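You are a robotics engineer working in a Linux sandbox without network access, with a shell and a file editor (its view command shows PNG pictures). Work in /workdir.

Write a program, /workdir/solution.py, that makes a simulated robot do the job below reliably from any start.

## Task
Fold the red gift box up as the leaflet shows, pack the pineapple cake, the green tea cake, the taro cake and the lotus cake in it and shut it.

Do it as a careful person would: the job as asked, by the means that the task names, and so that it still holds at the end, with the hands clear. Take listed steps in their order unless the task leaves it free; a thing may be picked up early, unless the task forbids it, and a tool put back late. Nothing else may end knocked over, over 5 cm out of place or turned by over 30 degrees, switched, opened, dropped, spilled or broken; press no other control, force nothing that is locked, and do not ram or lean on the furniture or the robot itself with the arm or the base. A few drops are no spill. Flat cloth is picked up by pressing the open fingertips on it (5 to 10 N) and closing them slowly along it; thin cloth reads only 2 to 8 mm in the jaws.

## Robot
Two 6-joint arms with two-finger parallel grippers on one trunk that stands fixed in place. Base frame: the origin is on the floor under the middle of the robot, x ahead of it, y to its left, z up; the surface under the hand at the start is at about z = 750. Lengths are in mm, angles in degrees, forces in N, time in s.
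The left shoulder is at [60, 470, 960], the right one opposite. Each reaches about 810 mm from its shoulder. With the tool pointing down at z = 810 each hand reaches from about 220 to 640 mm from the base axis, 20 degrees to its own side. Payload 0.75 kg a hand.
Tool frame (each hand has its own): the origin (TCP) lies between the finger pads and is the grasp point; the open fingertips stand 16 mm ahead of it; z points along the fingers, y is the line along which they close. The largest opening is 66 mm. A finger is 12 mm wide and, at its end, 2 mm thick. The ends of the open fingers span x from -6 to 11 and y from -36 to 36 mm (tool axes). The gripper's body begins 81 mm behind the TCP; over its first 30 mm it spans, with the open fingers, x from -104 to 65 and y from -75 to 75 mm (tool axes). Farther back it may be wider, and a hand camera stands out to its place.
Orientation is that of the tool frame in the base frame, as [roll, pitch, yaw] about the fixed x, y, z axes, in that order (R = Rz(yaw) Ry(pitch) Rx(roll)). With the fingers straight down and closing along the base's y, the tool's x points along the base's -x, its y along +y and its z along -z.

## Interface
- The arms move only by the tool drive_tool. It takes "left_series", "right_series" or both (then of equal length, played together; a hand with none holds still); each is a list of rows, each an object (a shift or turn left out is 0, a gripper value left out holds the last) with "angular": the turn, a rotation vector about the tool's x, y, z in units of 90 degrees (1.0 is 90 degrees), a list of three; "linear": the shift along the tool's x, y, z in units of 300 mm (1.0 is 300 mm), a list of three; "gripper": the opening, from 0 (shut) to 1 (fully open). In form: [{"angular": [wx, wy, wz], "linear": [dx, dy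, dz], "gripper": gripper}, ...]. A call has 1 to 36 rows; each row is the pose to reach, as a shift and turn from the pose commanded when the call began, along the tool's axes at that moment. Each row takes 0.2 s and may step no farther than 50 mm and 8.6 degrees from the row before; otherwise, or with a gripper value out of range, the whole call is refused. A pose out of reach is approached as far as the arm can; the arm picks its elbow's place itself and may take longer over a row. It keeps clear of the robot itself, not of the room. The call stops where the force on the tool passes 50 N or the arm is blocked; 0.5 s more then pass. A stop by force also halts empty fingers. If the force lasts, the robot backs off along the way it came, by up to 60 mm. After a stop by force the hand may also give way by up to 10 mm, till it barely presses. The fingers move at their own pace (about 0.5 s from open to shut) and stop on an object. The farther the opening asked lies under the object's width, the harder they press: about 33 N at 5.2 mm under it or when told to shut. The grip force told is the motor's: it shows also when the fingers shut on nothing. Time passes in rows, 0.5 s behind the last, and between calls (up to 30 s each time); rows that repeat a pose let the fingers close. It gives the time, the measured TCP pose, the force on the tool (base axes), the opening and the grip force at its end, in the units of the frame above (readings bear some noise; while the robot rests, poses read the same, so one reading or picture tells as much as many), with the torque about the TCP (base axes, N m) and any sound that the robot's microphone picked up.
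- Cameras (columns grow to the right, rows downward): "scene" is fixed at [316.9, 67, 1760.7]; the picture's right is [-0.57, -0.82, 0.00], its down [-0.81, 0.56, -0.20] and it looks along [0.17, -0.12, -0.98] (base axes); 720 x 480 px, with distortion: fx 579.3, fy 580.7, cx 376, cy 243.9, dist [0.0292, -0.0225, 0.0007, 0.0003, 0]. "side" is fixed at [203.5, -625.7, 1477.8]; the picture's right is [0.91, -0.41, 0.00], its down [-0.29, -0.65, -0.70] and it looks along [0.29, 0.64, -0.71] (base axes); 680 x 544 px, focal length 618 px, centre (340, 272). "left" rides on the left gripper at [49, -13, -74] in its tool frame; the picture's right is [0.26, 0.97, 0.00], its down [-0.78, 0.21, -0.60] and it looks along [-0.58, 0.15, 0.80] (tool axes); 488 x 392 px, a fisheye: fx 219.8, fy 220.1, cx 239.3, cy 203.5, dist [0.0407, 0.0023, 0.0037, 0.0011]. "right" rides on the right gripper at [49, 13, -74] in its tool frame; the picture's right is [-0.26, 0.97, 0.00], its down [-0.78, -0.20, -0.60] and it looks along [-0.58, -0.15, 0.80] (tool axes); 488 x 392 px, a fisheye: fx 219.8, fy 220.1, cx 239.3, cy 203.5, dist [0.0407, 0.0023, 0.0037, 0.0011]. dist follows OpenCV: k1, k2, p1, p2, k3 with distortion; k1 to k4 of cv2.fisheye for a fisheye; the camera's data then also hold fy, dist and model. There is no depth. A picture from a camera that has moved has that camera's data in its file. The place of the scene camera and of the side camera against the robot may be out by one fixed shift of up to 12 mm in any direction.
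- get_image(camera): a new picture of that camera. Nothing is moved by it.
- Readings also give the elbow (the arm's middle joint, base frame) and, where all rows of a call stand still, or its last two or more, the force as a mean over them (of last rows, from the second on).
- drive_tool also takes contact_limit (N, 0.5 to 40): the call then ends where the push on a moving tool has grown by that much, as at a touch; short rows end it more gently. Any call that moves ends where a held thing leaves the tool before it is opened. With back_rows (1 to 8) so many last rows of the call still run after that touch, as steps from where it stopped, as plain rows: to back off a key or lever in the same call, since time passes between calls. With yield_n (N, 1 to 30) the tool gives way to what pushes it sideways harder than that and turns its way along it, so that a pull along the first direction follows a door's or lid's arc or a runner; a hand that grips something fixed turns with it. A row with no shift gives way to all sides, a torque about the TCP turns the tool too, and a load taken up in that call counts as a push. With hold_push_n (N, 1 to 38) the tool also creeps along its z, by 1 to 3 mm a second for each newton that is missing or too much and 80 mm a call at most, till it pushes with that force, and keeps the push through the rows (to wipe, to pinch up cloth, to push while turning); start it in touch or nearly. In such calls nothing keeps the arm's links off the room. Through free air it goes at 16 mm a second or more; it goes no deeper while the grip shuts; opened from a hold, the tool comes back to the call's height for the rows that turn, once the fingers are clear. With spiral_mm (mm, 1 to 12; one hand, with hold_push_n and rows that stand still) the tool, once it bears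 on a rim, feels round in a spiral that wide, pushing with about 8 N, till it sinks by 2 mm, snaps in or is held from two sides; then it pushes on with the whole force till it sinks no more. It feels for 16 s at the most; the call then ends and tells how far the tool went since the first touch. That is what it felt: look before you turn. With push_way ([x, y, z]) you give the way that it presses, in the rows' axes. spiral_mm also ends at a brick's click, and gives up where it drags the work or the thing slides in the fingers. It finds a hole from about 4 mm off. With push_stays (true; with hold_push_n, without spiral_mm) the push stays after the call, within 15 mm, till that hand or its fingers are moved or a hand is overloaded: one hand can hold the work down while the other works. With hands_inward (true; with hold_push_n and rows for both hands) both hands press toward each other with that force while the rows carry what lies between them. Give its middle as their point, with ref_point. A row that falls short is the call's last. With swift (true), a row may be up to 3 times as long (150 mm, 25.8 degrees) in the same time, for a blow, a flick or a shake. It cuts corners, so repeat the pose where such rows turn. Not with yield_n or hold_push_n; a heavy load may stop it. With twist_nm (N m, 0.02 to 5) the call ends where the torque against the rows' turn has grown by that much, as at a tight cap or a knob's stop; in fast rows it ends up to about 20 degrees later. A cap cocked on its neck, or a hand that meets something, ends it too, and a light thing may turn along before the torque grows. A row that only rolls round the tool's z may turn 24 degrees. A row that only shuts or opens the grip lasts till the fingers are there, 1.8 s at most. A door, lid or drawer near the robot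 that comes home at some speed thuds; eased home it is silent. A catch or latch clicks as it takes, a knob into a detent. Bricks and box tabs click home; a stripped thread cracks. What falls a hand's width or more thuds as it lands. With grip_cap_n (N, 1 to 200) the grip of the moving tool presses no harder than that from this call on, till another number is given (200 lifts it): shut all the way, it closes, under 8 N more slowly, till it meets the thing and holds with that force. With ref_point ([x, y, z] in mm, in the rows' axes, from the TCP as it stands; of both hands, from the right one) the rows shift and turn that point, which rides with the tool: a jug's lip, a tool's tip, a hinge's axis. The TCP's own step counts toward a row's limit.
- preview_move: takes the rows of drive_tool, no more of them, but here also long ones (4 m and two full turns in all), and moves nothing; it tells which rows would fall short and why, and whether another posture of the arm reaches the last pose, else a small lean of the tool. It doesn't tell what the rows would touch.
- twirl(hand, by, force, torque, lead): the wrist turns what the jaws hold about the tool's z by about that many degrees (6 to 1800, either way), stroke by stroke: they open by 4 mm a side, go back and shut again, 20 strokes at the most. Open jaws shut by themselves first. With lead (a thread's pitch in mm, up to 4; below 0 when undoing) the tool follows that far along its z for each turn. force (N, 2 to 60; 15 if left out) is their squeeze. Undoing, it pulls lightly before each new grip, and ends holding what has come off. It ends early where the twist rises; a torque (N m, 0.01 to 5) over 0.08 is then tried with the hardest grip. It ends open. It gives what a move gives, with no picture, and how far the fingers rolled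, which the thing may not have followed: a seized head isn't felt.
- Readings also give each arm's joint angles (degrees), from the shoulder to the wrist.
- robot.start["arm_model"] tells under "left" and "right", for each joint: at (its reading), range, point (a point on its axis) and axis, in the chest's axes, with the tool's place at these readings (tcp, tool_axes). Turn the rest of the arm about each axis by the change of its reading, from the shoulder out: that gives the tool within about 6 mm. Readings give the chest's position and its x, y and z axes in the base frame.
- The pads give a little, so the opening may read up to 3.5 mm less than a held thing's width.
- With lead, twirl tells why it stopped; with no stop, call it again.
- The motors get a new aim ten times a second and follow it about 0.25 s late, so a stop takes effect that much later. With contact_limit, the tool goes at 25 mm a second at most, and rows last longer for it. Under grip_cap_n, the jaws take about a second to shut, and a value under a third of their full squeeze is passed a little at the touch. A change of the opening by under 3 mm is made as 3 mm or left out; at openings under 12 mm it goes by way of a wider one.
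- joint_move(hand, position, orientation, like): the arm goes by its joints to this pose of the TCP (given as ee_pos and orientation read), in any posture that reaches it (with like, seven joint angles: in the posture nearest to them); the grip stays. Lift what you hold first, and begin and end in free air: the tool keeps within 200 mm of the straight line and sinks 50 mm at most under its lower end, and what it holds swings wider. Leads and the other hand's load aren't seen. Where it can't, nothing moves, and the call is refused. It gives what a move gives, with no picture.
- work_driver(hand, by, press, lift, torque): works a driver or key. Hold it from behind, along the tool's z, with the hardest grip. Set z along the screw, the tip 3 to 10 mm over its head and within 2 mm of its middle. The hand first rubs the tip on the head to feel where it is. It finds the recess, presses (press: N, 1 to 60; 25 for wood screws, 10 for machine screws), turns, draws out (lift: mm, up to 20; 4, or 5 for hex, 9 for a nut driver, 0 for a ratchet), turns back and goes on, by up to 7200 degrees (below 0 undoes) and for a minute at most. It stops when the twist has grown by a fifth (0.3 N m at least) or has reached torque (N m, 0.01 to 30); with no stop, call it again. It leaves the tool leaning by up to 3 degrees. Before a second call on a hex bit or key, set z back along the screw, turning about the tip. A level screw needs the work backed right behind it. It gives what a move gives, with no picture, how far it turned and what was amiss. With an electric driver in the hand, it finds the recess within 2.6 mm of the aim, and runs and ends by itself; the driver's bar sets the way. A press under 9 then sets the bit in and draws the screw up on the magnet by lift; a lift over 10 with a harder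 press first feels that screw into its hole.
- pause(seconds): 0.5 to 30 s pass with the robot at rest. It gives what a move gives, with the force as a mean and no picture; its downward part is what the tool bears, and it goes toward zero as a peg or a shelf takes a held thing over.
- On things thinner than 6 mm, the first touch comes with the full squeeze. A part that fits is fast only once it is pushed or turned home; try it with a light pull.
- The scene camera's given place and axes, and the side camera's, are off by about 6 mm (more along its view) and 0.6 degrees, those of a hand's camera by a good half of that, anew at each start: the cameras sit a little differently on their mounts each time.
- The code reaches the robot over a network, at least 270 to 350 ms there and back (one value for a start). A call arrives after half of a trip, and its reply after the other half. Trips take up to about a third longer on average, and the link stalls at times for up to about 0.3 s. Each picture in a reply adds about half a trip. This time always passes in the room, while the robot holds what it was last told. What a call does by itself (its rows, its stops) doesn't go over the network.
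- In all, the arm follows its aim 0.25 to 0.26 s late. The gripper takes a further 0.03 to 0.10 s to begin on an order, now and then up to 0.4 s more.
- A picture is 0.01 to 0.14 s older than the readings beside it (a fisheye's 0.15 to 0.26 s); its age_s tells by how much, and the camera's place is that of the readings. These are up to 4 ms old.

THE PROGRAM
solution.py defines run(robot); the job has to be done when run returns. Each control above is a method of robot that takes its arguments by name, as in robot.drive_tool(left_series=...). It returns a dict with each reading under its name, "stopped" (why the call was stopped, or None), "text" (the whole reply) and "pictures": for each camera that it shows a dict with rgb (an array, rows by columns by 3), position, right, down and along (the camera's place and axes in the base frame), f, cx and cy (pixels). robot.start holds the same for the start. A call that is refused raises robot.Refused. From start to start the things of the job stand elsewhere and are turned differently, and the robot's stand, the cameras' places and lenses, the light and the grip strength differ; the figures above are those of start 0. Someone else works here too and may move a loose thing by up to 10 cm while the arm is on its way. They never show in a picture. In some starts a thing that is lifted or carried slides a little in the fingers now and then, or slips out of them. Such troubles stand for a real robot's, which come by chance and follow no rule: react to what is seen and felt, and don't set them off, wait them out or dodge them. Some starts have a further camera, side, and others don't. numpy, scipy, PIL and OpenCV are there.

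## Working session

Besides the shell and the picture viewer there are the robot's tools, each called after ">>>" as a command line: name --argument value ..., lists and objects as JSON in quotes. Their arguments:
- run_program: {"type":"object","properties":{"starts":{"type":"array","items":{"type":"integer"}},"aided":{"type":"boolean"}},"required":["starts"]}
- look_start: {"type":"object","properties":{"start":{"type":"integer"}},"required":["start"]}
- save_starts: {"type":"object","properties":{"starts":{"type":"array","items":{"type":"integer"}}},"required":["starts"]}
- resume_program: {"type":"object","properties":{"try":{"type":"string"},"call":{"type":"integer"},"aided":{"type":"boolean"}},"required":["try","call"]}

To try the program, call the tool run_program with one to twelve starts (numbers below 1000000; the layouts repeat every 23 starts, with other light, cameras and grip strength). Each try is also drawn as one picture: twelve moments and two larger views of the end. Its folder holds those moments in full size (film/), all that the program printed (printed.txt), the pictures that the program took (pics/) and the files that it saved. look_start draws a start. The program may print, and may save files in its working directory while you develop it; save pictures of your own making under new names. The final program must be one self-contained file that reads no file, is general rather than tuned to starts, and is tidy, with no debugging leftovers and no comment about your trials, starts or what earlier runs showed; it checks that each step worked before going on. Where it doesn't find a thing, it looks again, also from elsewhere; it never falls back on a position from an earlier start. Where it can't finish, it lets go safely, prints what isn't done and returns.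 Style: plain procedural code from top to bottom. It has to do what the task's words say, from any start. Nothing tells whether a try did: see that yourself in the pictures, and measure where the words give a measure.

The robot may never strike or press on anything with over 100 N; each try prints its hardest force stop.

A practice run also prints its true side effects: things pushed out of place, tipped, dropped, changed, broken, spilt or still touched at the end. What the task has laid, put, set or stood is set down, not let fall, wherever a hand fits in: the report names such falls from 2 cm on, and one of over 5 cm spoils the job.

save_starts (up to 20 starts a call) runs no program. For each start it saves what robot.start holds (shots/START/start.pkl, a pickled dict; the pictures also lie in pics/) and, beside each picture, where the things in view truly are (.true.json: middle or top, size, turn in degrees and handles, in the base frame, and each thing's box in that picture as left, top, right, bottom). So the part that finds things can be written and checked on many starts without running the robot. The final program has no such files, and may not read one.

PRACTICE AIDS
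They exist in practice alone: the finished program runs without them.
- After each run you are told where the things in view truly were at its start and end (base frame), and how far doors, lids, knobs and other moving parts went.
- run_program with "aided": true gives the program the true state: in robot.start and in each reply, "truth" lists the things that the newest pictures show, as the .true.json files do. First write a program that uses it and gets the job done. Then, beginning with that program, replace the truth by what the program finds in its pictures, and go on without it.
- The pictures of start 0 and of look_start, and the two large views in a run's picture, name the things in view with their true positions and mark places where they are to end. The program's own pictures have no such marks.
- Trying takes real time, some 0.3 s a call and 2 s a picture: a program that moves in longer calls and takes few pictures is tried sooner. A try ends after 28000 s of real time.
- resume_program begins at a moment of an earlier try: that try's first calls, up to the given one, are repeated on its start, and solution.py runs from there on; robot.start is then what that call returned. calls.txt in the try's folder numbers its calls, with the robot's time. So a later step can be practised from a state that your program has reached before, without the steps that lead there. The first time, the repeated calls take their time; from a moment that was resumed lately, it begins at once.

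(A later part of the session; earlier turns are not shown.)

```bash
cd /workdir/dev && cat p.py l.py
```

```text
# ---------------------------------------------------------------- the cakes

FACES = [(54.0, 33.0, 22.0), (54.0, 22.0, 33.0), (33.0, 22.0, 54.0)]


def patch(pic, frame, half):
    """Logarithm of the picture on a frame's xy plane, one cell a millimetre."""
    X, Y = np.mgrid[-half:half + 1, -half:half + 1]
    at = project(pic, apply(inv(pic["pose"]) @ frame, np.stack([X, Y, 0 * X], -1))).astype(np.float32)
    return np.log(cv2.remap(redness(pic)[1], at[..., 0], at[..., 1], cv2.INTER_LINEAR, borderMode=cv2.BORDER_REPLICATE) + 0.1)


def fit_face(pic, xy, size, reach=22):
    """The best match of a carton's top face near a place: how sharply the colour changes all round it, and its pose."""
    a, b, half = int(size[0]), int(size[1]), reach + 32
    long, short = (a - 4) // 2 | 1, (b - 4) // 2 | 1

    def match(yaw):
        frame = level(*xy, STATE["box"][2, 3] + size[2], np.radians(yaw))
        image = cv2.GaussianBlur(patch(pic, frame, half), (0, 0), 0.8)
        image -= 0.8 * image.mean(2, keepdims=True)
        ends = np.linalg.norm(cv2.blur(np.gradient(image, axis=0), (short, 1)), axis=2)
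        sides = np.linalg.norm(cv2.blur(np.gradient(image, axis=1), (1, long)), axis=2)
        edges = [np.roll(ends, (k, s * (short // 2)), (0, 1)) for k in (a // 2, a // 2 - a) for s in (1, -1)]
        edges += [np.roll(sides, (s * (long // 2), k), (0, 1)) for k in (b // 2, b // 2 - b) for s in (1, -1)]
        score = (8 / np.sum(1 / (np.array(edges) + 1e-6), 0))[32:-32, 32:-32]
        i, j = np.unravel_index(np.argmax(score), score.shape)
        return score[i, j], yaw, frame @ shift(i - reach + a % 2 / 2, j - reach + b % 2 / 2, 0)

    yaw = max(map(match, range(0, 180, 5)), key=FIRST)[1]
    return max(map(match, range(yaw - 3, yaw + 4)), key=FIRST)[::2]


def tint(pic, top, size):
    """Colour of a top face against the table round it: red and blue over green, and brightness."""
    image = patch(pic, top, 55)
    a, b = int(size[0] / 2) - 3, int(size[1] / 2) - 3
    ring = np.vstack([image[0], image[-1], image[:, 0], image[:, -1]])
    table = np.median(ring[ring.min(1) >= np.median(ring.min(1))], 0)
    r, g, b = np.mean(image[55 - a:56 + a, 55 - b:56 + b], (0, 1)) - table
    return np.array([r - g, b - g, g])


TINTS = {"pineapple": (0.16, -0.92), "green tea": (-0.29, -0.38), "taro": (0.16, 0.33), "lotus": (0.06, -0.025)}


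def check_cake(pic, name, xy, reach=22):
    """The named cake near a place in a picture: the sharpness of its edges, its top face and its size; None if it isn't there."""
    found = []
    for size in FACES:
        sharpness, top = fit_face(pic, xy, size, reach)
        colour = tint(pic, top, size)
        odd = np.log(complex(*colour[:2]) / complex(*TINTS[name]) + 1e-9)
        if sharpness > 0.006 and abs(odd.real) < 1.1 and abs(odd.imag) < 0.5 + 0.04 / np.hypot(*TINTS[name]) and colour[2] > -1.1:
            found.append((sharpness * (1 if size == FACES[0] else 0.6), top, size))
    return max(found, key=FIRST, default=None)


def confirm_cake(pics, name, xy):
    """Like check_cake, for the fit that the other pictures bear out best, and with the sum of their sharpness."""
    fits = sorted(filter(None, (check_cake(pic, name, xy, 14) for pic in pics)), key=FIRST)
    backed = [(sum(sharpness for sharpness, T, faces in fits[:i] if faces == size and alike(T, top, 9)), top, size)
              for i, (_, top, size) in enumerate(fits)]
    return max(backed, key=FIRST, default=(0, None, None))


def alike(A, B, within):
    """Whether two poses of a cake's top face are nearly the same."""
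    return np.linalg.norm((A - B)[:2, 3]) < within and abs(A[:2, 0] @ B[:2, 0]) > 0.975


def spot_cakes(pics):
    """For each cake, the places where the pictures agree on a blot of its tint, the likeliest first."""
    sums, count = dict.fromkeys(TINTS, 0), 0.3
    for pic in pics:
        red, even = (from_above(pic, image, STATE["box"][2, 3] + 18, 3.0) for image in redness(pic))
        seen = even.max(2) > 0.35
        card = cv2.dilate(cv2.erode(np.uint8(red > 0.2), np.ones((4, 4))), np.ones((11, 11))) > 0
        chroma = np.log((even[..., ::2] + 0.1) / (even[..., 1:2] + 0.1)) * (seen & ~card)[..., None]
        table = [cv2.medianBlur(np.uint8(np.clip(128 + 400 * chroma[..., k], 0, 255)), 35) / 400 - 0.32 for k in (0, 1)]
        for name, colour in TINTS.items():
            share = (chroma[..., 0] - table[0] + 1j * (chroma[..., 1] - table[1])) / complex(*colour)
            blot = np.clip(share.real - min(0.7, 4 * np.hypot(*colour)) * np.abs(share.imag), -1, 1) * (seen & ~card) * np.where(np.abs(share) < 6, 1, -1)
            sums[name] += seen * (cv2.blur(blot, (11, 11)) - 2 * np.abs(cv2.blur(blot, (35, 35))))
        count += seen
    places = {}
    for name in TINTS:
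        score = cv2.GaussianBlur(sums[name] / count, (0, 0), 1.5)
        peaks = np.argwhere((score == cv2.dilate(score, np.ones((21, 21)))) & (score > 0.1))
        spots = [3.0 * at - [0, 750] for at in sorted(peaks, key=lambda at: -score[tuple(at)])]
        places[name] = [xy for xy in spots if 200 < xy[0] < 760 and abs(xy[1]) < 650][:6]
    return places


def find_cakes(names):
    """Look the table over, from other places if need be, till the named cakes are found."""
    pics, missing = [], list(names)
    for waists, enough in (((35, 0), 0.025), ((-20, 55), 0.02), ((15, 70), 0.01)):
        for waist in waists:
            for hands in ([HANDS] if waist < 40 else [HANDS[:1], HANDS[1:]]):
                rows = {hand: swing(hand, np.r_[np.radians(waist) * (hand in hands), HOME[1:]], 66) for hand in HANDS}
                send({hand: rows[hand] + rows[hand][-1:] for hand in HANDS})
                pics += [snap(name) for name in hands + tuple(STATE["fixed"])]
        places = spot_cakes(pics)
        for name in list(missing):
            support, *fit = max((confirm_cake(pics, name, xy) for xy in places[name]), key=FIRST, default=[0])
            if support > enough:
                STATE["cakes"][name] = fit
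                missing.remove(name)
        if not missing:
            return pics
    raise Trouble("not found: " + ", ".join(missing))


def choose_grasp(top, packing):
    """The hand and the fingertips' pose on a cake, best on its ends; for packing upright and on its ends."""
    choices = []
    for hand in HANDS:
        for quarter in (1, 3) if packing else range(4):
            for tilt in (0,) if packing else (0, 15, -15, 30, -30, 40, -40):
                grasp = shift(0, 0, -5) @ turn(2, quarter * np.pi / 2) @ turn(1, np.radians(180 + tilt)) @ shift(0, 0, 5 if packing else 9)
                T = top @ grasp
                way = [T, T @ shift(0, 0, -80)] + [shift(6, -6 * SIDE[hand], z) @ T for z in (0, 45)]
                if all(reachable(hand, P) for P in way) and apply(T, HAND_CORNERS[HAND_CORNERS[:, 2] < 0])[:, 2].min() > STATE["box"][2, 3] + 32:
                    q = joints_for(hand, T)
                    choices.append((abs(tilt) / 15 - 3 * (quarter % 2) + abs(q[5]) / 2 - SIDE[hand] * top[1, 3] / 100, hand, grasp))
    return min(choices, key=FIRST)[1:] if choices else None


def pick(name, packing):
    """Go over a cake, look at it from there, and take it gently; gives the hand and its grasp."""
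    for _ in range(5):
        top, size = STATE["cakes"][name]
        choice = choose_grasp(top, packing)
        if choice is None:
            raise Trouble("the %s cake is out of reach" % name)
        hand, grasp = choice
        above = top @ grasp @ shift(0, 0, -80)
        send({hand: swing(hand, joints_for(hand, above), 58), other(hand): swing(other(hand), HOME)})
        settle(hand, 2)
        fit = check_cake(snap(hand), name, top[:2, 3])
        if fit is None:
            find_cakes([name])
            continue
        STATE["cakes"][name] = fit[1:]
        seen = fit[1] @ turn(2, np.pi * (fit[1][:2, 0] @ top[:2, 0] < 0))
        if fit[2] == size and alike(seen, top, 12):
            break
    else:
        raise Trouble("the %s cake doesn't stay in its place" % name)
    move(hand, seen @ grasp @ shift(0, 0, -28), grip=64)
    settle(hand)
    move(hand, seen @ grasp, speed=40)
    settle(hand)
    move(hand, grip=0, grip_cap_n=1.5)
    STATE["carrying"] = hand, np.abs(grasp[:2, 1]) @ size[:2], shift(0, 0, 4) @ seen @ grasp
    move(hand, shift(0, 0, 34) @ seen @ grasp, speed=60)
    if not holding():
        raise Trouble("the %s cake isn't in the fingers" % name)
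    return hand, grasp


def set_down(hand, T, grip):
    """Lower a cake to a pose and open as it arrives, so that the fingers never bear down on it."""
    move(hand, shift(0, 0, 26) @ T, speed=60)
    settle(hand)
    if not holding():
        raise Trouble("the cake has slipped out of the fingers")
    STATE["carrying"], low = None, shift(0, 0, 2.5) @ T
    send({hand: route(hand, [low], 24) + route(hand, [low], grip=grip)})


def clearance(xy):
    """How far a cake there keeps from the blank on its way, and from the hands as they work at its sides."""
    start, goal = ((T @ MIDDLE)[:2, 3] for T in (STATE["box"], STATE["bench"]))
    from_blank = np.linalg.norm(np.linspace(start, goal, 12) - xy, axis=1) - np.linspace(265, 290, 12)
    return min(*from_blank, np.hypot(xy[0] + 20 - folding_place()[0, 3], abs(xy[1]) - 318) - 65)


def park(name):
    """Set a cake down on a free place beside the work, within easy reach."""
    hand, grasp = pick(name, False)
    start, size = ARM[hand]["aim"] @ inv(grasp), STATE["cakes"][name][1]
    others = [top[:2, 3] for key, (top, _) in STATE["cakes"].items() if key != name]
    spots = []
    for xy in map(np.array, itertools.product(range(320, 581, 20), SIDE[hand] * np.arange(260, 581, 20))):
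        room = min(clearance(xy), *(np.linalg.norm(xy - p) - 75 for p in others), 30)
        if room > 8 and on_table(xy, 60):
            spots.append((abs(xy[0] - 345) + abs(xy[1]) - 10 * room, xy))
    for _, xy in sorted(spots, key=FIRST):
        for spin in np.radians([0, 30, -30, 60, -60, 90, -90, 120, -120]):
            path = [shift(*(t * (xy - start[:2, 3])), 0) @ start @ turn(2, t * spin) for t in np.linspace(0, 1, 9)]
            goal = shift(0, 0, -34) @ path[-1]
            if all(reachable(hand, T @ grasp) for T in path + [goal]) and reachable(hand, goal @ grasp @ shift(0, 0, -65)):
                move(hand, *[T @ grasp for T in path], speed=140)
                set_down(hand, goal @ grasp, 66)
                STATE["cakes"][name] = goal, size
                return release(hand, 66)
    raise Trouble("there is no free place for the %s cake" % name)


def pack(name, u, v):
    """Set a cake down on the floor of the box."""
    if choose_grasp(STATE["cakes"][name][0], True) is None:
        park(name)
    hand = "left" if STATE["cakes"][name][0][1, 3] > 0 else "right"
    goal = level(STATE["bench"][0, 3] + 10, 45 * SIDE[hand], STATE["box"][2, 3], np.pi / 2)
    if not reachable(hand, tool([u - 12 * SIDE[hand], v, 90], -UP, [0, 1, 0])):
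        bring(goal)
        look()
    hand, grasp = pick(name, True)
    size = STATE["cakes"][name][1]
    goals = [STATE["box"] @ level(u, v, CARD + size[2], yaw) @ grasp for yaw in (0, np.pi)]
    goal = min(goals, key=lambda T: T[0, 0])
    over = shift(0, 0, 70) @ goal
    near = shift(0, SIDE[hand] * 190 - (goal - STATE["box"])[1, 3], 0)
    move(hand, *straight(hand, near @ shift(0, 0, 32) @ goal), near @ over, over, speed=140)
    settle(hand)
    set_down(hand, goal, size[0] + 7)
    STATE["cakes"][name] = goal @ inv(grasp), size
    move(hand, shift(0, 0, 20) @ goal, speed=40)
    move(hand, over, near @ over, grip_cap_n=200)


def packed(u, v):
    """Whether both hands' cameras show a cake at that place in the box."""
    look()
    X, Y = np.mgrid[-20:21:4, -10:11:4]
    points = apply(STATE["box"], np.stack([X + u, Y + v, 0 * X + 23], -1))
    for pic in STATE["pics"][:2]:
        at = project(pic, apply(inv(pic["pose"]), points)).astype(np.float32)
        if np.mean(cv2.remap(redness(pic)[0], at[..., 0], at[..., 1], cv2.INTER_LINEAR) < 0.22) < 0.4:
            return False
    return True


# ---------------------------------------------------------------- the lid

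def lid_frame(panel, **folds):
    return STATE["box"] @ panel_frames({**STATE["folds"], **folds})[panel]


def astride(hand, frame, u, v, slant, off=0.0):
    """The fingertips on either side of a panel's plane, coming from the hand's own side."""
    s, a = SIDE[hand], np.radians(slant)
    return frame @ pose(axes([-s * np.cos(a), -np.sin(a), 0], [0, 45 - slant, 0]), [s * u, v, CARD / 2 + off])


def fold_wing(hand, name):
    """Lead a wing of the upright lid round its crease with one finger, while the other passes behind the lid."""
    def at(angle, radius=32):
        a = np.radians(angle)
        x, off = radius * np.cos(a) + 3.5 * np.sin(a), radius * np.sin(a) - 2 * np.cos(a)
        grip = 42 if angle < 100 else off + np.interp(angle, [120, 150], [8, 2])
        return astride(hand, lid_frame("lid"), 77 + x, 170, 25, off - grip / 2), grip

    start, end = min(STATE["folds"][name], 70) - 28, 157
    go(hand, shift(0, 0, 40) @ at(start, 70)[0], 42)
    move(hand, at(start, 70)[0], at(start)[0])
    settle(hand, 2)
    angles = np.r_[np.linspace(start, end, 22), end, end, np.linspace(end, 88, 8)]
    send({hand: [(command_for(hand, at(a)[0], 3 * lid_frame(name, **{name: a})[:3, 2]), at(a)[1]) for a in angles]})
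    move(hand, ARM[hand]["aim"] @ shift(0, 0, -70))
    STATE["folds"][name] = 90


def work_wing(hand, name):
    """One hand stands the lid upright and holds it across its flat tuck flap; the other folds its wing."""
    holder, rest = other(hand), STATE["folds"]["lid"]
    arc = [astride(holder, lid_frame("lid", lid=a), 5, 193, 78) for a in np.linspace(rest, 0, 6)]
    go(holder, arc[0] @ shift(0, 0, -110), 50)
    move(holder, arc[0])
    move(holder, grip=0)
    move(holder, *arc, speed=70, force=-10 * UP)
    STATE["folds"]["lid"] = 0
    fold_wing(hand, name)
    STATE["folds"]["lid"] = max(rest, -28)
    move(holder, astride(holder, lid_frame("lid"), 5, 193, 78), speed=70, force=-3 * UP)
    move(holder, grip=50)
    move(holder, ARM[holder]["aim"] @ shift(0, 0, -110))


def hold_tray():
    wall = touching("right", [-85, 0, 57], 38)
    go("right", shift(0, -10, 25) @ wall, 0)
    settle("right")
    move("right", wall, speed=30)
    move("right", force=-17 * UP)


def turn_tuck(place, *keys):
    """Take the tuck flap by its faces, and lead it through the given angles of the lid and the flap."""
    keys = [(STATE["folds"]["lid"], STATE["folds"]["tuck"]), *keys]
    arc = [astride("left", lid_frame("tuck", lid=a, tuck=b), *place) for A, B in zip(keys, keys[1:]) for a, b in np.linspace(A, B, 10)]
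    hold_tray()
    go("left", arc[0] @ shift(0, 0, -90), 50)
    move("left", arc[0])
    settle("left", 2)
    move("left", grip=0)
    move("left", *arc, speed=70)
    move("left", grip=40)
    move("left", arc[-1] @ shift(0, 0, -70))
    let_go("right")
    STATE["folds"].update(lid=keys[-1][0], tuck=keys[-1][1] - 5)


def lead_tuck(fold):
    """Draw the lid down with one fingertip on its tuck flap and then the other on its top, and lead the flap in behind the front wall.

    The fingertips work close to the hand that holds the tray, so that the tray doesn't turn. The push is matched to the crease."""
    def at(lid, tuck, lean, off=0):
        R = turn(1, np.radians(lean))[:3, :3] @ axes([0, -0.58, -1], [0, -1, 0])
        p, across = apply(lid_frame("tuck", lid=lid, tuck=tuck), [-45, 242, -off]), -R[:, 1] * np.sign(R[0, 1])
        top = lid_frame("lid", lid=lid)
        grip = min(66, (top[:3, 3] - p) @ top[:3, 2] / (across @ top[:3, 2])) if lid > 47 else 66
        return pose(R, p + grip / 2 * across + 3 * UP), grip

    def play(*keys):
        rows = {hand: [] for hand in HANDS}
        for A, B in zip(keys, keys[1:]):
            for lid, tuck, lean, push, press in np.linspace(A, B, 4 + int(np.abs(np.subtract(B, A)).max() / 4))[1:]:
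                T, grip = at(lid, tuck, lean)
                rows["left"].append((command_for("left", T, push * lid_frame("tuck", lid=lid, tuck=tuck)[:3, 2] - press * UP), grip))
                rows["right"].append((command_for("right", ARM["right"]["aim"], 0.7 * push * AHEAD - 17 * UP), 0))
        send(rows)

    start, push = (STATE["folds"]["lid"], STATE["folds"]["tuck"]), 4
    first = at(*start, 0, 14)[0]
    go("left", shift(0, 0, 70) @ first, 66)
    move("left", first)
    settle("left")
    play((*start, 0, 0, 0), (start[0] + 35, max(start[1], 62), 0, 0, 0), (53, 85, 6, 3, 1), (56, fold, 14, push, 2))
    for _ in range(4):
        lag = (tip_pose("left") - ARM["left"]["aim"])[0, 3]
        if lag > 1:
            push = min(9, push + 0.35 * lag)
            play(*2 * [(56, fold, 14, push, 2)])
    play((56, fold, 14, push, 2), (63, fold - 1, 15, push, 2), (70, 106, 16, push, 2), (75, 103, 14, 0, 4))


def work_lid(fold):
    """One hand holds the tray while the other tucks the lid in; then the first presses the lid down."""
    hold_tray()
    if STATE["folds"]["lid"] < 68:
        lead_tuck(fold)
    press_lid()


def press_lid():
    shut = touching("right", [-64, -10, 56], 38)
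    move("right")
    move("right", shift(0, -26, 38) @ shut, shift(0, 0, 34) @ shut, shift(0, 0, 23) @ shut, speed=50)
    move("left", ARM["left"]["aim"] @ shift(0, 0, -90), speed=40)
    for z, highest in ((12, 23), (6, 17), (0, 6)):
        move("right", shift(0, 0, z) @ shut, speed=25, force=(z - 12) * UP)
        if (tip_pose("right") - shut)[2, 3] > highest:
            raise Trouble("the lid doesn't go down")
    let_go("right")
    STATE["folds"].update(lid=90, tuck=90)
```

```bash
cd /workdir/dev && cat z.py; cat chk.sh mk.sh lint.py ed.py; cat dbg.py
```

```text
# ---------------------------------------------------------------- the job

def find_blank():
    for _ in range(3):
        STATE["box"] = max((search_blank(snap(name), 750) for name in STATE["fixed"]), key=FIRST)[1]
        STATE.update(views=[], places=[])
        good = survey()
        if min(good[hand] for hand in HANDS) >= 4:
            return
    raise Trouble("the flat box isn't found")


def clear_bench():
    """Choose the place to work at, and set the cakes that lie in the way aside."""
    find_table(find_cakes(TINTS))
    STATE["nearest"] = next((x for x in range(362, 450, 5) if on_table((x, 0), 65)), 450)
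    x = max(STATE["nearest"], min((STATE["box"] @ MIDDLE)[0, 3] - 25, 405))
    lid = np.sign(STATE["box"][1, 1])
    STATE["bench"] = level(x, -30 * lid, STATE["box"][2, 3], np.pi * (lid < 0))
    for _ in range(10):
        names = [name for name, (top, _) in STATE["cakes"].items() if clearance(top[:2, 3]) < 0]
        if not names:
            return
        name = min(names, key=lambda name: STATE["cakes"][name][0][0, 3])
        if not attempt(park, name):
            find_cakes([name])
    raise Trouble("the cakes can't be moved out of the way")


def away(goal):
    """How far the box is from a pose."""
    return np.linalg.norm(untwist(inv(goal) @ STATE["box"]) * [1, 1, 1, 200, 200, 200])


def place_blank():
    """Drag the blank to the bench, or a little nearer; where the fingertips slip or stick on it, push it by its edge."""
    means, goal = itertools.cycle([drag_blank] + 4 * [push_blank]), STATE["bench"]
    step = next(means)
    look()
    for limit in np.interp(range(24), [3, 23], [34, 70]):
        before = STATE["box"]
        if away(shift(np.clip(before[0, 3], STATE["nearest"], goal[0, 3]) - goal[0, 3], 0, 0) @ goal) < limit:
            return
        done = attempt(step, goal)
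        expected = away(before)
        look()
        if not done or away(before) < 0.35 * expected:
            step = next(means)
    raise Trouble("the flat box doesn't slide into place")


def raise_wall(name):
    s = np.sign(STATE["box"][1, 1])
    behind, before = HANDS[::int(s)]
    for _ in range(7):
        folds = STATE["folds"]
        if folds[name] > 63:
            return
        if folds["back"] + folds["lid"] < 15:
            attempt(raise_lid, behind)
            look("back lid", "tuck")
        elif name == "front":
            attempt(lift_front_wall if folds["front"] < 15 else press_front_wall, before, s)
            look("front", "fear+", "fear-", "lid")
        else:
            attempt(press_back_wall, behind, s)
            look("back lid", "tuck", "bear+", "bear-")
    raise Trouble("the %s wall doesn't stay up" % name)


def face_box():
    for limit in (17, 22, 26, 30):
        if away(folding_place()) < limit:
            return
        attempt(turn_box, folding_place())
        look()
    raise Trouble("the box doesn't turn")


def work_ears(hand, names):
    hold(other(hand), -32 * SIDE[hand], 0)
    for name in names:
        fold_ear(hand, name)
    let_go(other(hand))


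def fold_ears(hand, n):
    for _ in range(4):
        names = [name for name in ("fear" + n, "bear" + n) if STATE["folds"][name] < 70]
        if not names:
            return
        face_box()
        attempt(work_ears, hand, names)
        look("front", "back", *names)
    raise Trouble("the ears don't stay in")


def work_side(hand, n):
    holder, far = other(hand), "+-"[n == "+"]
    angles = [STATE["folds"][name + n] for name in ("outer", "top", "inner")]
    if angles[0] < 25:
        hold(holder, -32 * SIDE[hand], 0)
        if sum(angles) < 12:
            pry(hand, crease("inner" + n) @ shift(-3, 0, 0), 54.2, 76)
        elif sum(angles) < 28:
            raise_side(hand, n)
        else:
            lift_side(hand, n)
        let_go(holder)
    elif STATE["folds"]["outer" + far] > 80:
        hold(holder, -38 * SIDE[hand], -18, 20)
        roll_side(hand, n)
        step_back(holder)
        latch_side(hand, n)
    else:
        straight_up = angles[1] + angles[2] < 65
        if straight_up:
            square_walls(hand, n)
        roll_side(hand, n, held=straight_up)
        latch_side(hand, n)


def fold_side(hand, n):
    """Work on a side till it has clicked and stays upright, or has stayed upright twice; one that isn't caught springs back."""
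    names, stood = [name + n for name in ("outer", "top", "inner", "fear", "bear")], False
    for _ in range(9):
        for worker, m in zip(HANDS, "+-"):
            if STATE["folds"]["outer" + m] < 25:
                fold_ears(worker, m)
        face_box()
        STATE["heard"] = []
        attempt(work_side, hand, n)
        if not STATE["heard"]:
            STATE["folds"]["top" + n] = min(35, STATE["folds"]["top" + n])
        look("outer%s inner%s" % (n, n), "front", "back")
        stands = STATE["folds"]["outer" + n] > 68
        if stands and (STATE["heard"] or stood):
            STATE["folds"].update(dict.fromkeys(names, 90))
            STATE["loose"] -= set(names)
            return
        stood = stands
    raise Trouble("a side wall doesn't click in")


def pack_cakes():
    look()
    names = sorted(TINTS, key=lambda name: STATE["cakes"][name][0][1, 3])
    for name, (u, v) in zip(names, ((-30, -17), (-30, 25), (30, -17), (30, 25))):
        for _ in range(4):
            attempt(pack, name, u, v)
            if packed(u, v):
                break
            find_cakes([name])
        else:
            raise Trouble("the %s cake isn't packed" % name)


def fold_flaps(bend):
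    """Get the lid ready to be shut: leaning back, with its wings in and its tuck flap creased by that many degrees."""
    goal, worked = level(max(430, STATE["bench"][0, 3]), 25, STATE["box"][2, 3], np.pi / 2), []
    for _ in range(14):
        folds = STATE["folds"]
        wings = [(hand, name) for hand, name in zip(HANDS, ("wing+", "wing-")) if folds[name] < 87 - 15 * worked.count(name)]
        if away(goal) > 19:
            attempt(bring, goal)
            look()
        elif folds["lid"] >= 68:
            return
        elif folds["lid"] > 0:
            attempt(turn_tuck, (48, 236, 12), (-72, 80), (-18, 42))
            look("lid tuck")
        elif wings and folds["tuck"] < 25:
            worked += [wings[0][1]] * attempt(work_wing, *wings[0])
            look("lid", wings[0][1])
        elif folds["tuck"] < max(35, bend - 53 - 18 * worked.count("tuck")):
            worked += ["tuck"] * attempt(turn_tuck, (0, 221, 68), (60 - bend, bend), (-30, bend - 53))
            look("lid tuck")
        else:
            return
    raise Trouble("the lid's flaps don't stay folded")


def shut_lid():
    for bend, fold in ((113, 110), (122, 112), (128, 116), (110, 120)):
        fold_flaps(bend)
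        pressed = attempt(work_lid, fold)
        look("lid tuck")
        if pressed and STATE["folds"]["lid"] > 81:
            return
    raise Trouble("the lid doesn't stay shut")


def run(robot):
    job = [("find the flat box", find_blank), ("find the cakes and make room", clear_bench), ("bring the flat box to hand", place_blank),
           ("raise the front wall", raise_wall, "front"), ("raise the back wall", raise_wall, "back"),
           ("turn the left ears in", fold_ears, "left", "+"), ("turn the right ears in", fold_ears, "right", "-"),
           ("roll the left side wall in", fold_side, "left", "+"), ("roll the right side wall in", fold_side, "right", "-"),
           ("press the side walls home", press_tops), ("pack the cakes", pack_cakes), ("shut the lid", shut_lid)]
    begin(robot)
    while job and attempt(*job[0][1:]):
        job.pop(0)
    if job:
        print("Not done: %s." % "; ".join(map(FIRST, job)))
    else:
        print("The box is folded, packed and shut.")
#!/bin/bash
cd /workdir/dev; ./mk.sh e24.py; python3 lint.py; python3 mock.py | grep -i "trouble\|error\|EXC\|line " | head; ./mk.sh ${1:-e12.py}
#!/bin/bash
cd /workdir/dev; cat k.py b.py m.py c.py v.py t.py $(ls -U s.py p.py l.py z.py 2>/dev/null) dbg.py $1 > ../solution.py; python3 -m py_compile ../solution.py
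import ast,builtins,sys,symtable
src=open(sys.argv[1] if sys.argv[1:] else '/workdir/solution.py').read().split('# ---- debug helpers')[0]
top=symtable.symtable(src,'s','exec'); defined={s.get_name() for s in top.get_symbols() if s.is_assigned() or s.is_imported() or s.is_namespace()}; used=set()
def walk(t):
    for s in t.get_symbols():
        if s.is_referenced() and (s.is_global() or t is top): used.add(s.get_name())
    for c in t.get_children(): walk(c)
walk(top)
print('undefined',used-defined-set(dir(builtins)),'unused',defined-used-{'run'})
for f in ast.parse(src).body:
    if isinstance(f,ast.FunctionDef):
        st={n.id for n in ast.walk(f) if isinstance(n,ast.Name) and isinstance(n.ctx,ast.Store)}|{a.arg for n in ast.walk(f) if isinstance(n,ast.arguments) for a in n.args}
        ld={n.id for n in ast.walk(f) if isinstance(n,ast.Name) and isinstance(n.ctx,ast.Load)}
        if st-ld-{'_'}: print(f.name,'unused',st-ld-{'_'})
        if st&{g.name for g in ast.parse(src).body if isinstance(g,ast.FunctionDef)}: print(f.name,'shadows')
def sub(f,a,b):
    f='/workdir/dev/'+f; s=open(f).read(); assert s.count(a)==1,(f,a,s.count(a)); open(f,'w').write(s.replace(a,b,1))
def fn(f,name,new):
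    import re
    f='/workdir/dev/'+f; s=open(f).read(); a=s.index('def %s('%name); m=re.search(r'\n\n\n',s[a:]); b=a+m.start()+1 if m else len(s)
    open(f,'w').write(s[:a]+new.strip('\n')+'\n'+s[b:] if new else s[:a-2]+s[b:])

# ---- debug helpers
import pickle, time, traceback
def log(*a):
    with open('log.txt','a') as f: __import__('builtins').print(*a,file=f)
np.set_printoptions(suppress=True,linewidth=200,precision=1)
SHORT={'front wall':'front','back wall':'back','lid':'lid','tuck flap':'tuck'}
for _s,_n in (('right','+'),('left','-')):
    for _a,_b in (('outer wall','outer'),('wall top','top'),('inner wall','inner'),('front ear','fear'),('back ear','bear'),('lid wing','wing')): SHORT[_s+' '+_a]=_b+_n
class Counted:
    def __init__(s,r,n=0): s.r=r; s.n=n; s.start=r.start; s.truth={}; s.Refused=getattr(r,"Refused",KeyError)
    def __getattr__(s,k):
        def f(**kw):
            s.n+=1; r=getattr(s.r,k)(**kw)
            if k in('drive_tool','joint_move','pause'):
                for l in r['text'].splitlines():
                    if not l.startswith(('clock','left_','right_','chest','left joints allow','right joints allow','stops so far')): log('   !',s.n,l)
            if k=='get_image':
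                for t in r.get('truth',[]): s.truth[t['name']]=t
            return r
        return f
def checkpoint(name):
    st={k:v for k,v in STATE.items() if k not in('robot','views','pics')}
    pickle.dump((st,ARM,STATE['robot'].n),open(name+'.ck','wb')); name.isdigit() or log("CHECKPOINT",name,"call",STATE["robot"].n)
def restore(robot,path):
    st,arm,n=pickle.load(open('/workdir/runs/'+path+'.ck','rb')); STATE.update(st); ARM.update(arm); STATE['robot']=Counted(robot,n); STATE['views']=[]; STATE.setdefault('loose',{n for n in STATE['folds'] if n not in STATE.get('latched',[]) and n[:3]!='top'}); STATE['folds']={**FLAT,**STATE['folds']}; STATE['carrying']=False; STATE.setdefault('nearest',362); STATE['talk']=0; [a.setdefault('guessed',False) for a in ARM.values()]
_k=[0]; _last={}
def peek(label,cams=('left','right','scene','side'),pics=None,extra=None):
    rb=STATE['robot']; ims=[]
    if not pics: rb.truth={}; pics=[snap(c) for c in cams if c in HANDS or c in STATE['fixed']]
    pics=[{k:v for k,v in p.items() if k not in('red','even','votes')} for p in pics]
    for p in pics:
        im=p['rgb']; c=p['name']
        if c not in HANDS:
            m=apply(inv(p['pose'])@STATE['box'],[0,30,50]); u=project(p,m); s=400/(p['f']*400/m[2])
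            im=cv2.warpAffine(im,np.array([[s,0,240-s*u[0]],[0,s,196-s*u[1]]]),(480,392),flags=cv2.INTER_CUBIC)
        ims.append((255*(im/255.)**0.7).astype(np.uint8))
    im=np.ascontiguousarray(np.hstack(ims)); cv2.putText(im,'%d %s'%(_k[0],label),(5,20),0,0.7,(0,0,255),2)
    cv2.imwrite('pk%02d.png'%_k[0],im[...,::-1])
    T=rb.truth; b=T.get('red gift box')
    pickle.dump((pics,T,{k:v for k,v in STATE.items() if k in('box','folds')},{h:(tip_pose(h),ARM[h]['q'],ARM[h]['grip']) for h in HANDS},extra),open('pk%02d.pkl'%_k[0],'wb'))
    log('#%d %s:'%(_k[0],label),' '.join('%s=%.0f'%x for x in sorted((SHORT[n[13:]],t['now']) for n,t in T.items() if 'now' in t and abs(t['now']-_last.get(n,0))>1.5)), '| box',b and '%d %d %d %d t%d'%(*b['centre'],b['yaw'],b['tilt'])); _k[0]+=1
    _last.update({n:t['now'] for n,t in T.items() if 'now' in t and abs(t['now']-_last.get(n,0))>1.5})
def where(h,label=''):
    with open('wh.pkl','ab') as f: pickle.dump((h,label,solve_joints(h,ARM[h]['command']),ARM[h]['q'],STATE['reply'][h+'_contact_force'],STATE['reply'][h+'_torque']),f)
    B=STATE['box']; r=STATE['reply']
    log('  ',label,h[0],'at',(inv(B)@tip_pose(h))[:3,3],'aim',(inv(B)@ARM[h]['aim'])[:3,3],'F',np.array(r[h+'_contact_force'])@B[:3,:3],'w',r[h+'_grip_width'])
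def print(*a,**k):
    if str(a[:1])[2:].startswith(('Not done','The box is')): log(a[0][:60])
    if k or str(a[:1])=="('EXC',)" or "MOCK" in globals() or "TR" in globals() or "bad" in globals(): __import__("builtins").print(*a,**k)
real_run=run
def run(robot):
    try: main(robot)
    except Exception: log(traceback.format_exc()[-700:]); print('EXC')
    checkpoint('end')
_look=look
def look(*s):
    if 'MOCK' in globals():
        send({h:swing(h,watching(h),66) for h in HANDS}); return 1
    rb=STATE['robot']; rb.truth={}; before=(STATE['box'],dict(STATE['folds'])); t0=time.process_time(); r=_look(*s); B=STATE['box']
    log('look %.2f (%.0fs) box'%(r,time.process_time()-t0),B[:3,3],'%.1f'%np.degrees(np.arctan2(B[1,0],B[0,0])),'moved',untwist(inv(before[0])@B)[[0,1,5]]*[1,1,57.3],' '.join('%s=%.0f'%(n,a) for n,a in sorted(STATE['folds'].items()) if abs(a)>2))
    peek('look',pics=STATE['pics'],extra=(before,s)); return r
_send0=send
def send(commands,**o):
    k=STATE.get('talk')
    if not k: return _send0(commands,**o)
    n=max(map(len,commands.values()))
    for i in range(0,n,k):
        _send0({h:r[min(i,len(r)-1):i+k] for h,r in commands.items()},**o)
        for h in commands: where(h)
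        if STATE.get('cams'): peek('t',STATE['cams'])
def traced(f,show=lambda r:''):
    def g(*a,**k):
        r=f(*a,**k); log('>',f.__name__,*[x for x in a if isinstance(x,str)],show(r),'call',STATE['robot'].n); return r
    g.__name__=f.__name__; return g
_attempt=attempt
def attempt(step,*a):
    def f(*a):
        try: step(*a)
        except Exception as e: log('TROUBLE',re.sub('the force on the tool passed its|\\(the readings.*','',str(e)),[x.name+':%d'%x.lineno for x in traceback.extract_tb(e.__traceback__)[1:]]); peek('trouble'); raise
    f.__name__=step.__name__
    if step is not stand_aside: checkpoint('%d'%STATE['robot'].n); log(">>",STATE["robot"].n,step.__name__,*[x for x in a if isinstance(x,(str,bool))])
    return _attempt(f,*a)
survey=traced(survey,str)
def cake_err(name,fit):
    t=STATE['robot'].truth.get(name+' cake')
    if not fit: return 'None'
    if not t: return str(fit[0][:2,3])
    return '%s err %s %.0f %s'%(fit[0][:2,3].round(),fit[0][:2,3]-t['centre'][:2],(np.degrees(np.arctan2(fit[0][1,0],fit[0][0,0]))-t['yaw']+90)%180-90,'' if fit[1]==FACES[0] else fit[1])
def lean(p): return {k:v for k,v in p.items() if k not in('red','even','votes')}
_find_cakes=find_cakes
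def find_cakes(names):
    t=time.process_time(); pics=_find_cakes(names)
    log('found (%.0fs, %d pics)'%(time.process_time()-t,len(pics)),*[n[0]+cake_err(n,STATE['cakes'][n]) for n in names])
    pickle.dump(([lean(p) for p in pics],STATE['box'],STATE['robot'].truth),open('over%d.pkl'%STATE['robot'].n,'wb')); return pics
_check_cake=check_cake
def check_cake(pic,name,xy,reach=22):
    r=_check_cake(pic,name,xy,reach)
    if reach==22:
        log('  near',name,cake_err(name,r and r[1:])); pickle.dump((lean(pic),name,xy,STATE['box'],STATE['robot'].truth),open('near%d.pkl'%STATE['robot'].n,'wb'))
    return r
_latch=latch_side
def latch_side(hand,n):
    log('>> w',STATE['reply'][hand+'_grip_width']); checkpoint('%d'%STATE['robot'].n); _latch(hand,n)
def auto(robot,runs):
    t=lambda r:float(open('/workdir/runs/%s/calls.txt'%r.split('/')[0]).read().splitlines()[int(r.split('/')[1])-1].split()[1])
    r=min(runs,key=lambda r:abs(t(r)-robot.start['clock'])); log(r); restore(robot,r)
_lg=let_go
def let_go(h,*a):
    if traceback.extract_stack()[-2].name=='press_lid': where(h,'lid')
    _lg(h,*a)
def folds_now(label,h,n):
    rb=STATE['robot']; rb.truth={}
    for c in ('scene',)+HANDS: snap(c)
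    t={SHORT[k[13:]]:v['now'] for k,v in rb.truth.items() if 'now' in v}; b=rb.truth.get('red gift box'); B=STATE['box']; r=STATE['reply']
    log('=',label,' '.join('%s=%.0f'%(k[:2],t[k]) for k in ['front','back']+[x+n for x in('outer','top','inner')] if k in t),b and '|%d %d %d t%d'%(*b['centre'],b['tilt']),(inv(B)@(tip_pose(h)-ARM[h]['aim']))[:3,3],'F',(np.array(r[h+'_contact_force'])@B[:3,:3]).round(),'w',r[h+'_grip_width'])
def lid_now(label,cams=('scene',)+HANDS):
    rb=STATE['robot']; rb.truth={}; pics=[snap(c) for c in cams]
    t={SHORT[k[13:]]:v['now'] for k,v in rb.truth.items() if 'now' in v}; B=STATE['box']; r=STATE['reply']
    c=[rb.truth.get('red gift box %s wall top'%s,{}).get('centre',[0])[0] for s in('right','left')]
    log('=',label,' '.join('%s=%.0f'%(k[:2],t[k]) for k in ('lid','tuck','front') if k in t),'x%d/%d'%tuple(c),*['%s F%s'%((tip_pose(h)-ARM[h]['aim'])[:3,3].round().astype(int),np.round(r[h+'_contact_force']).astype(int)) for h in HANDS],'w',r['left_grip_width'])
    return pics
```

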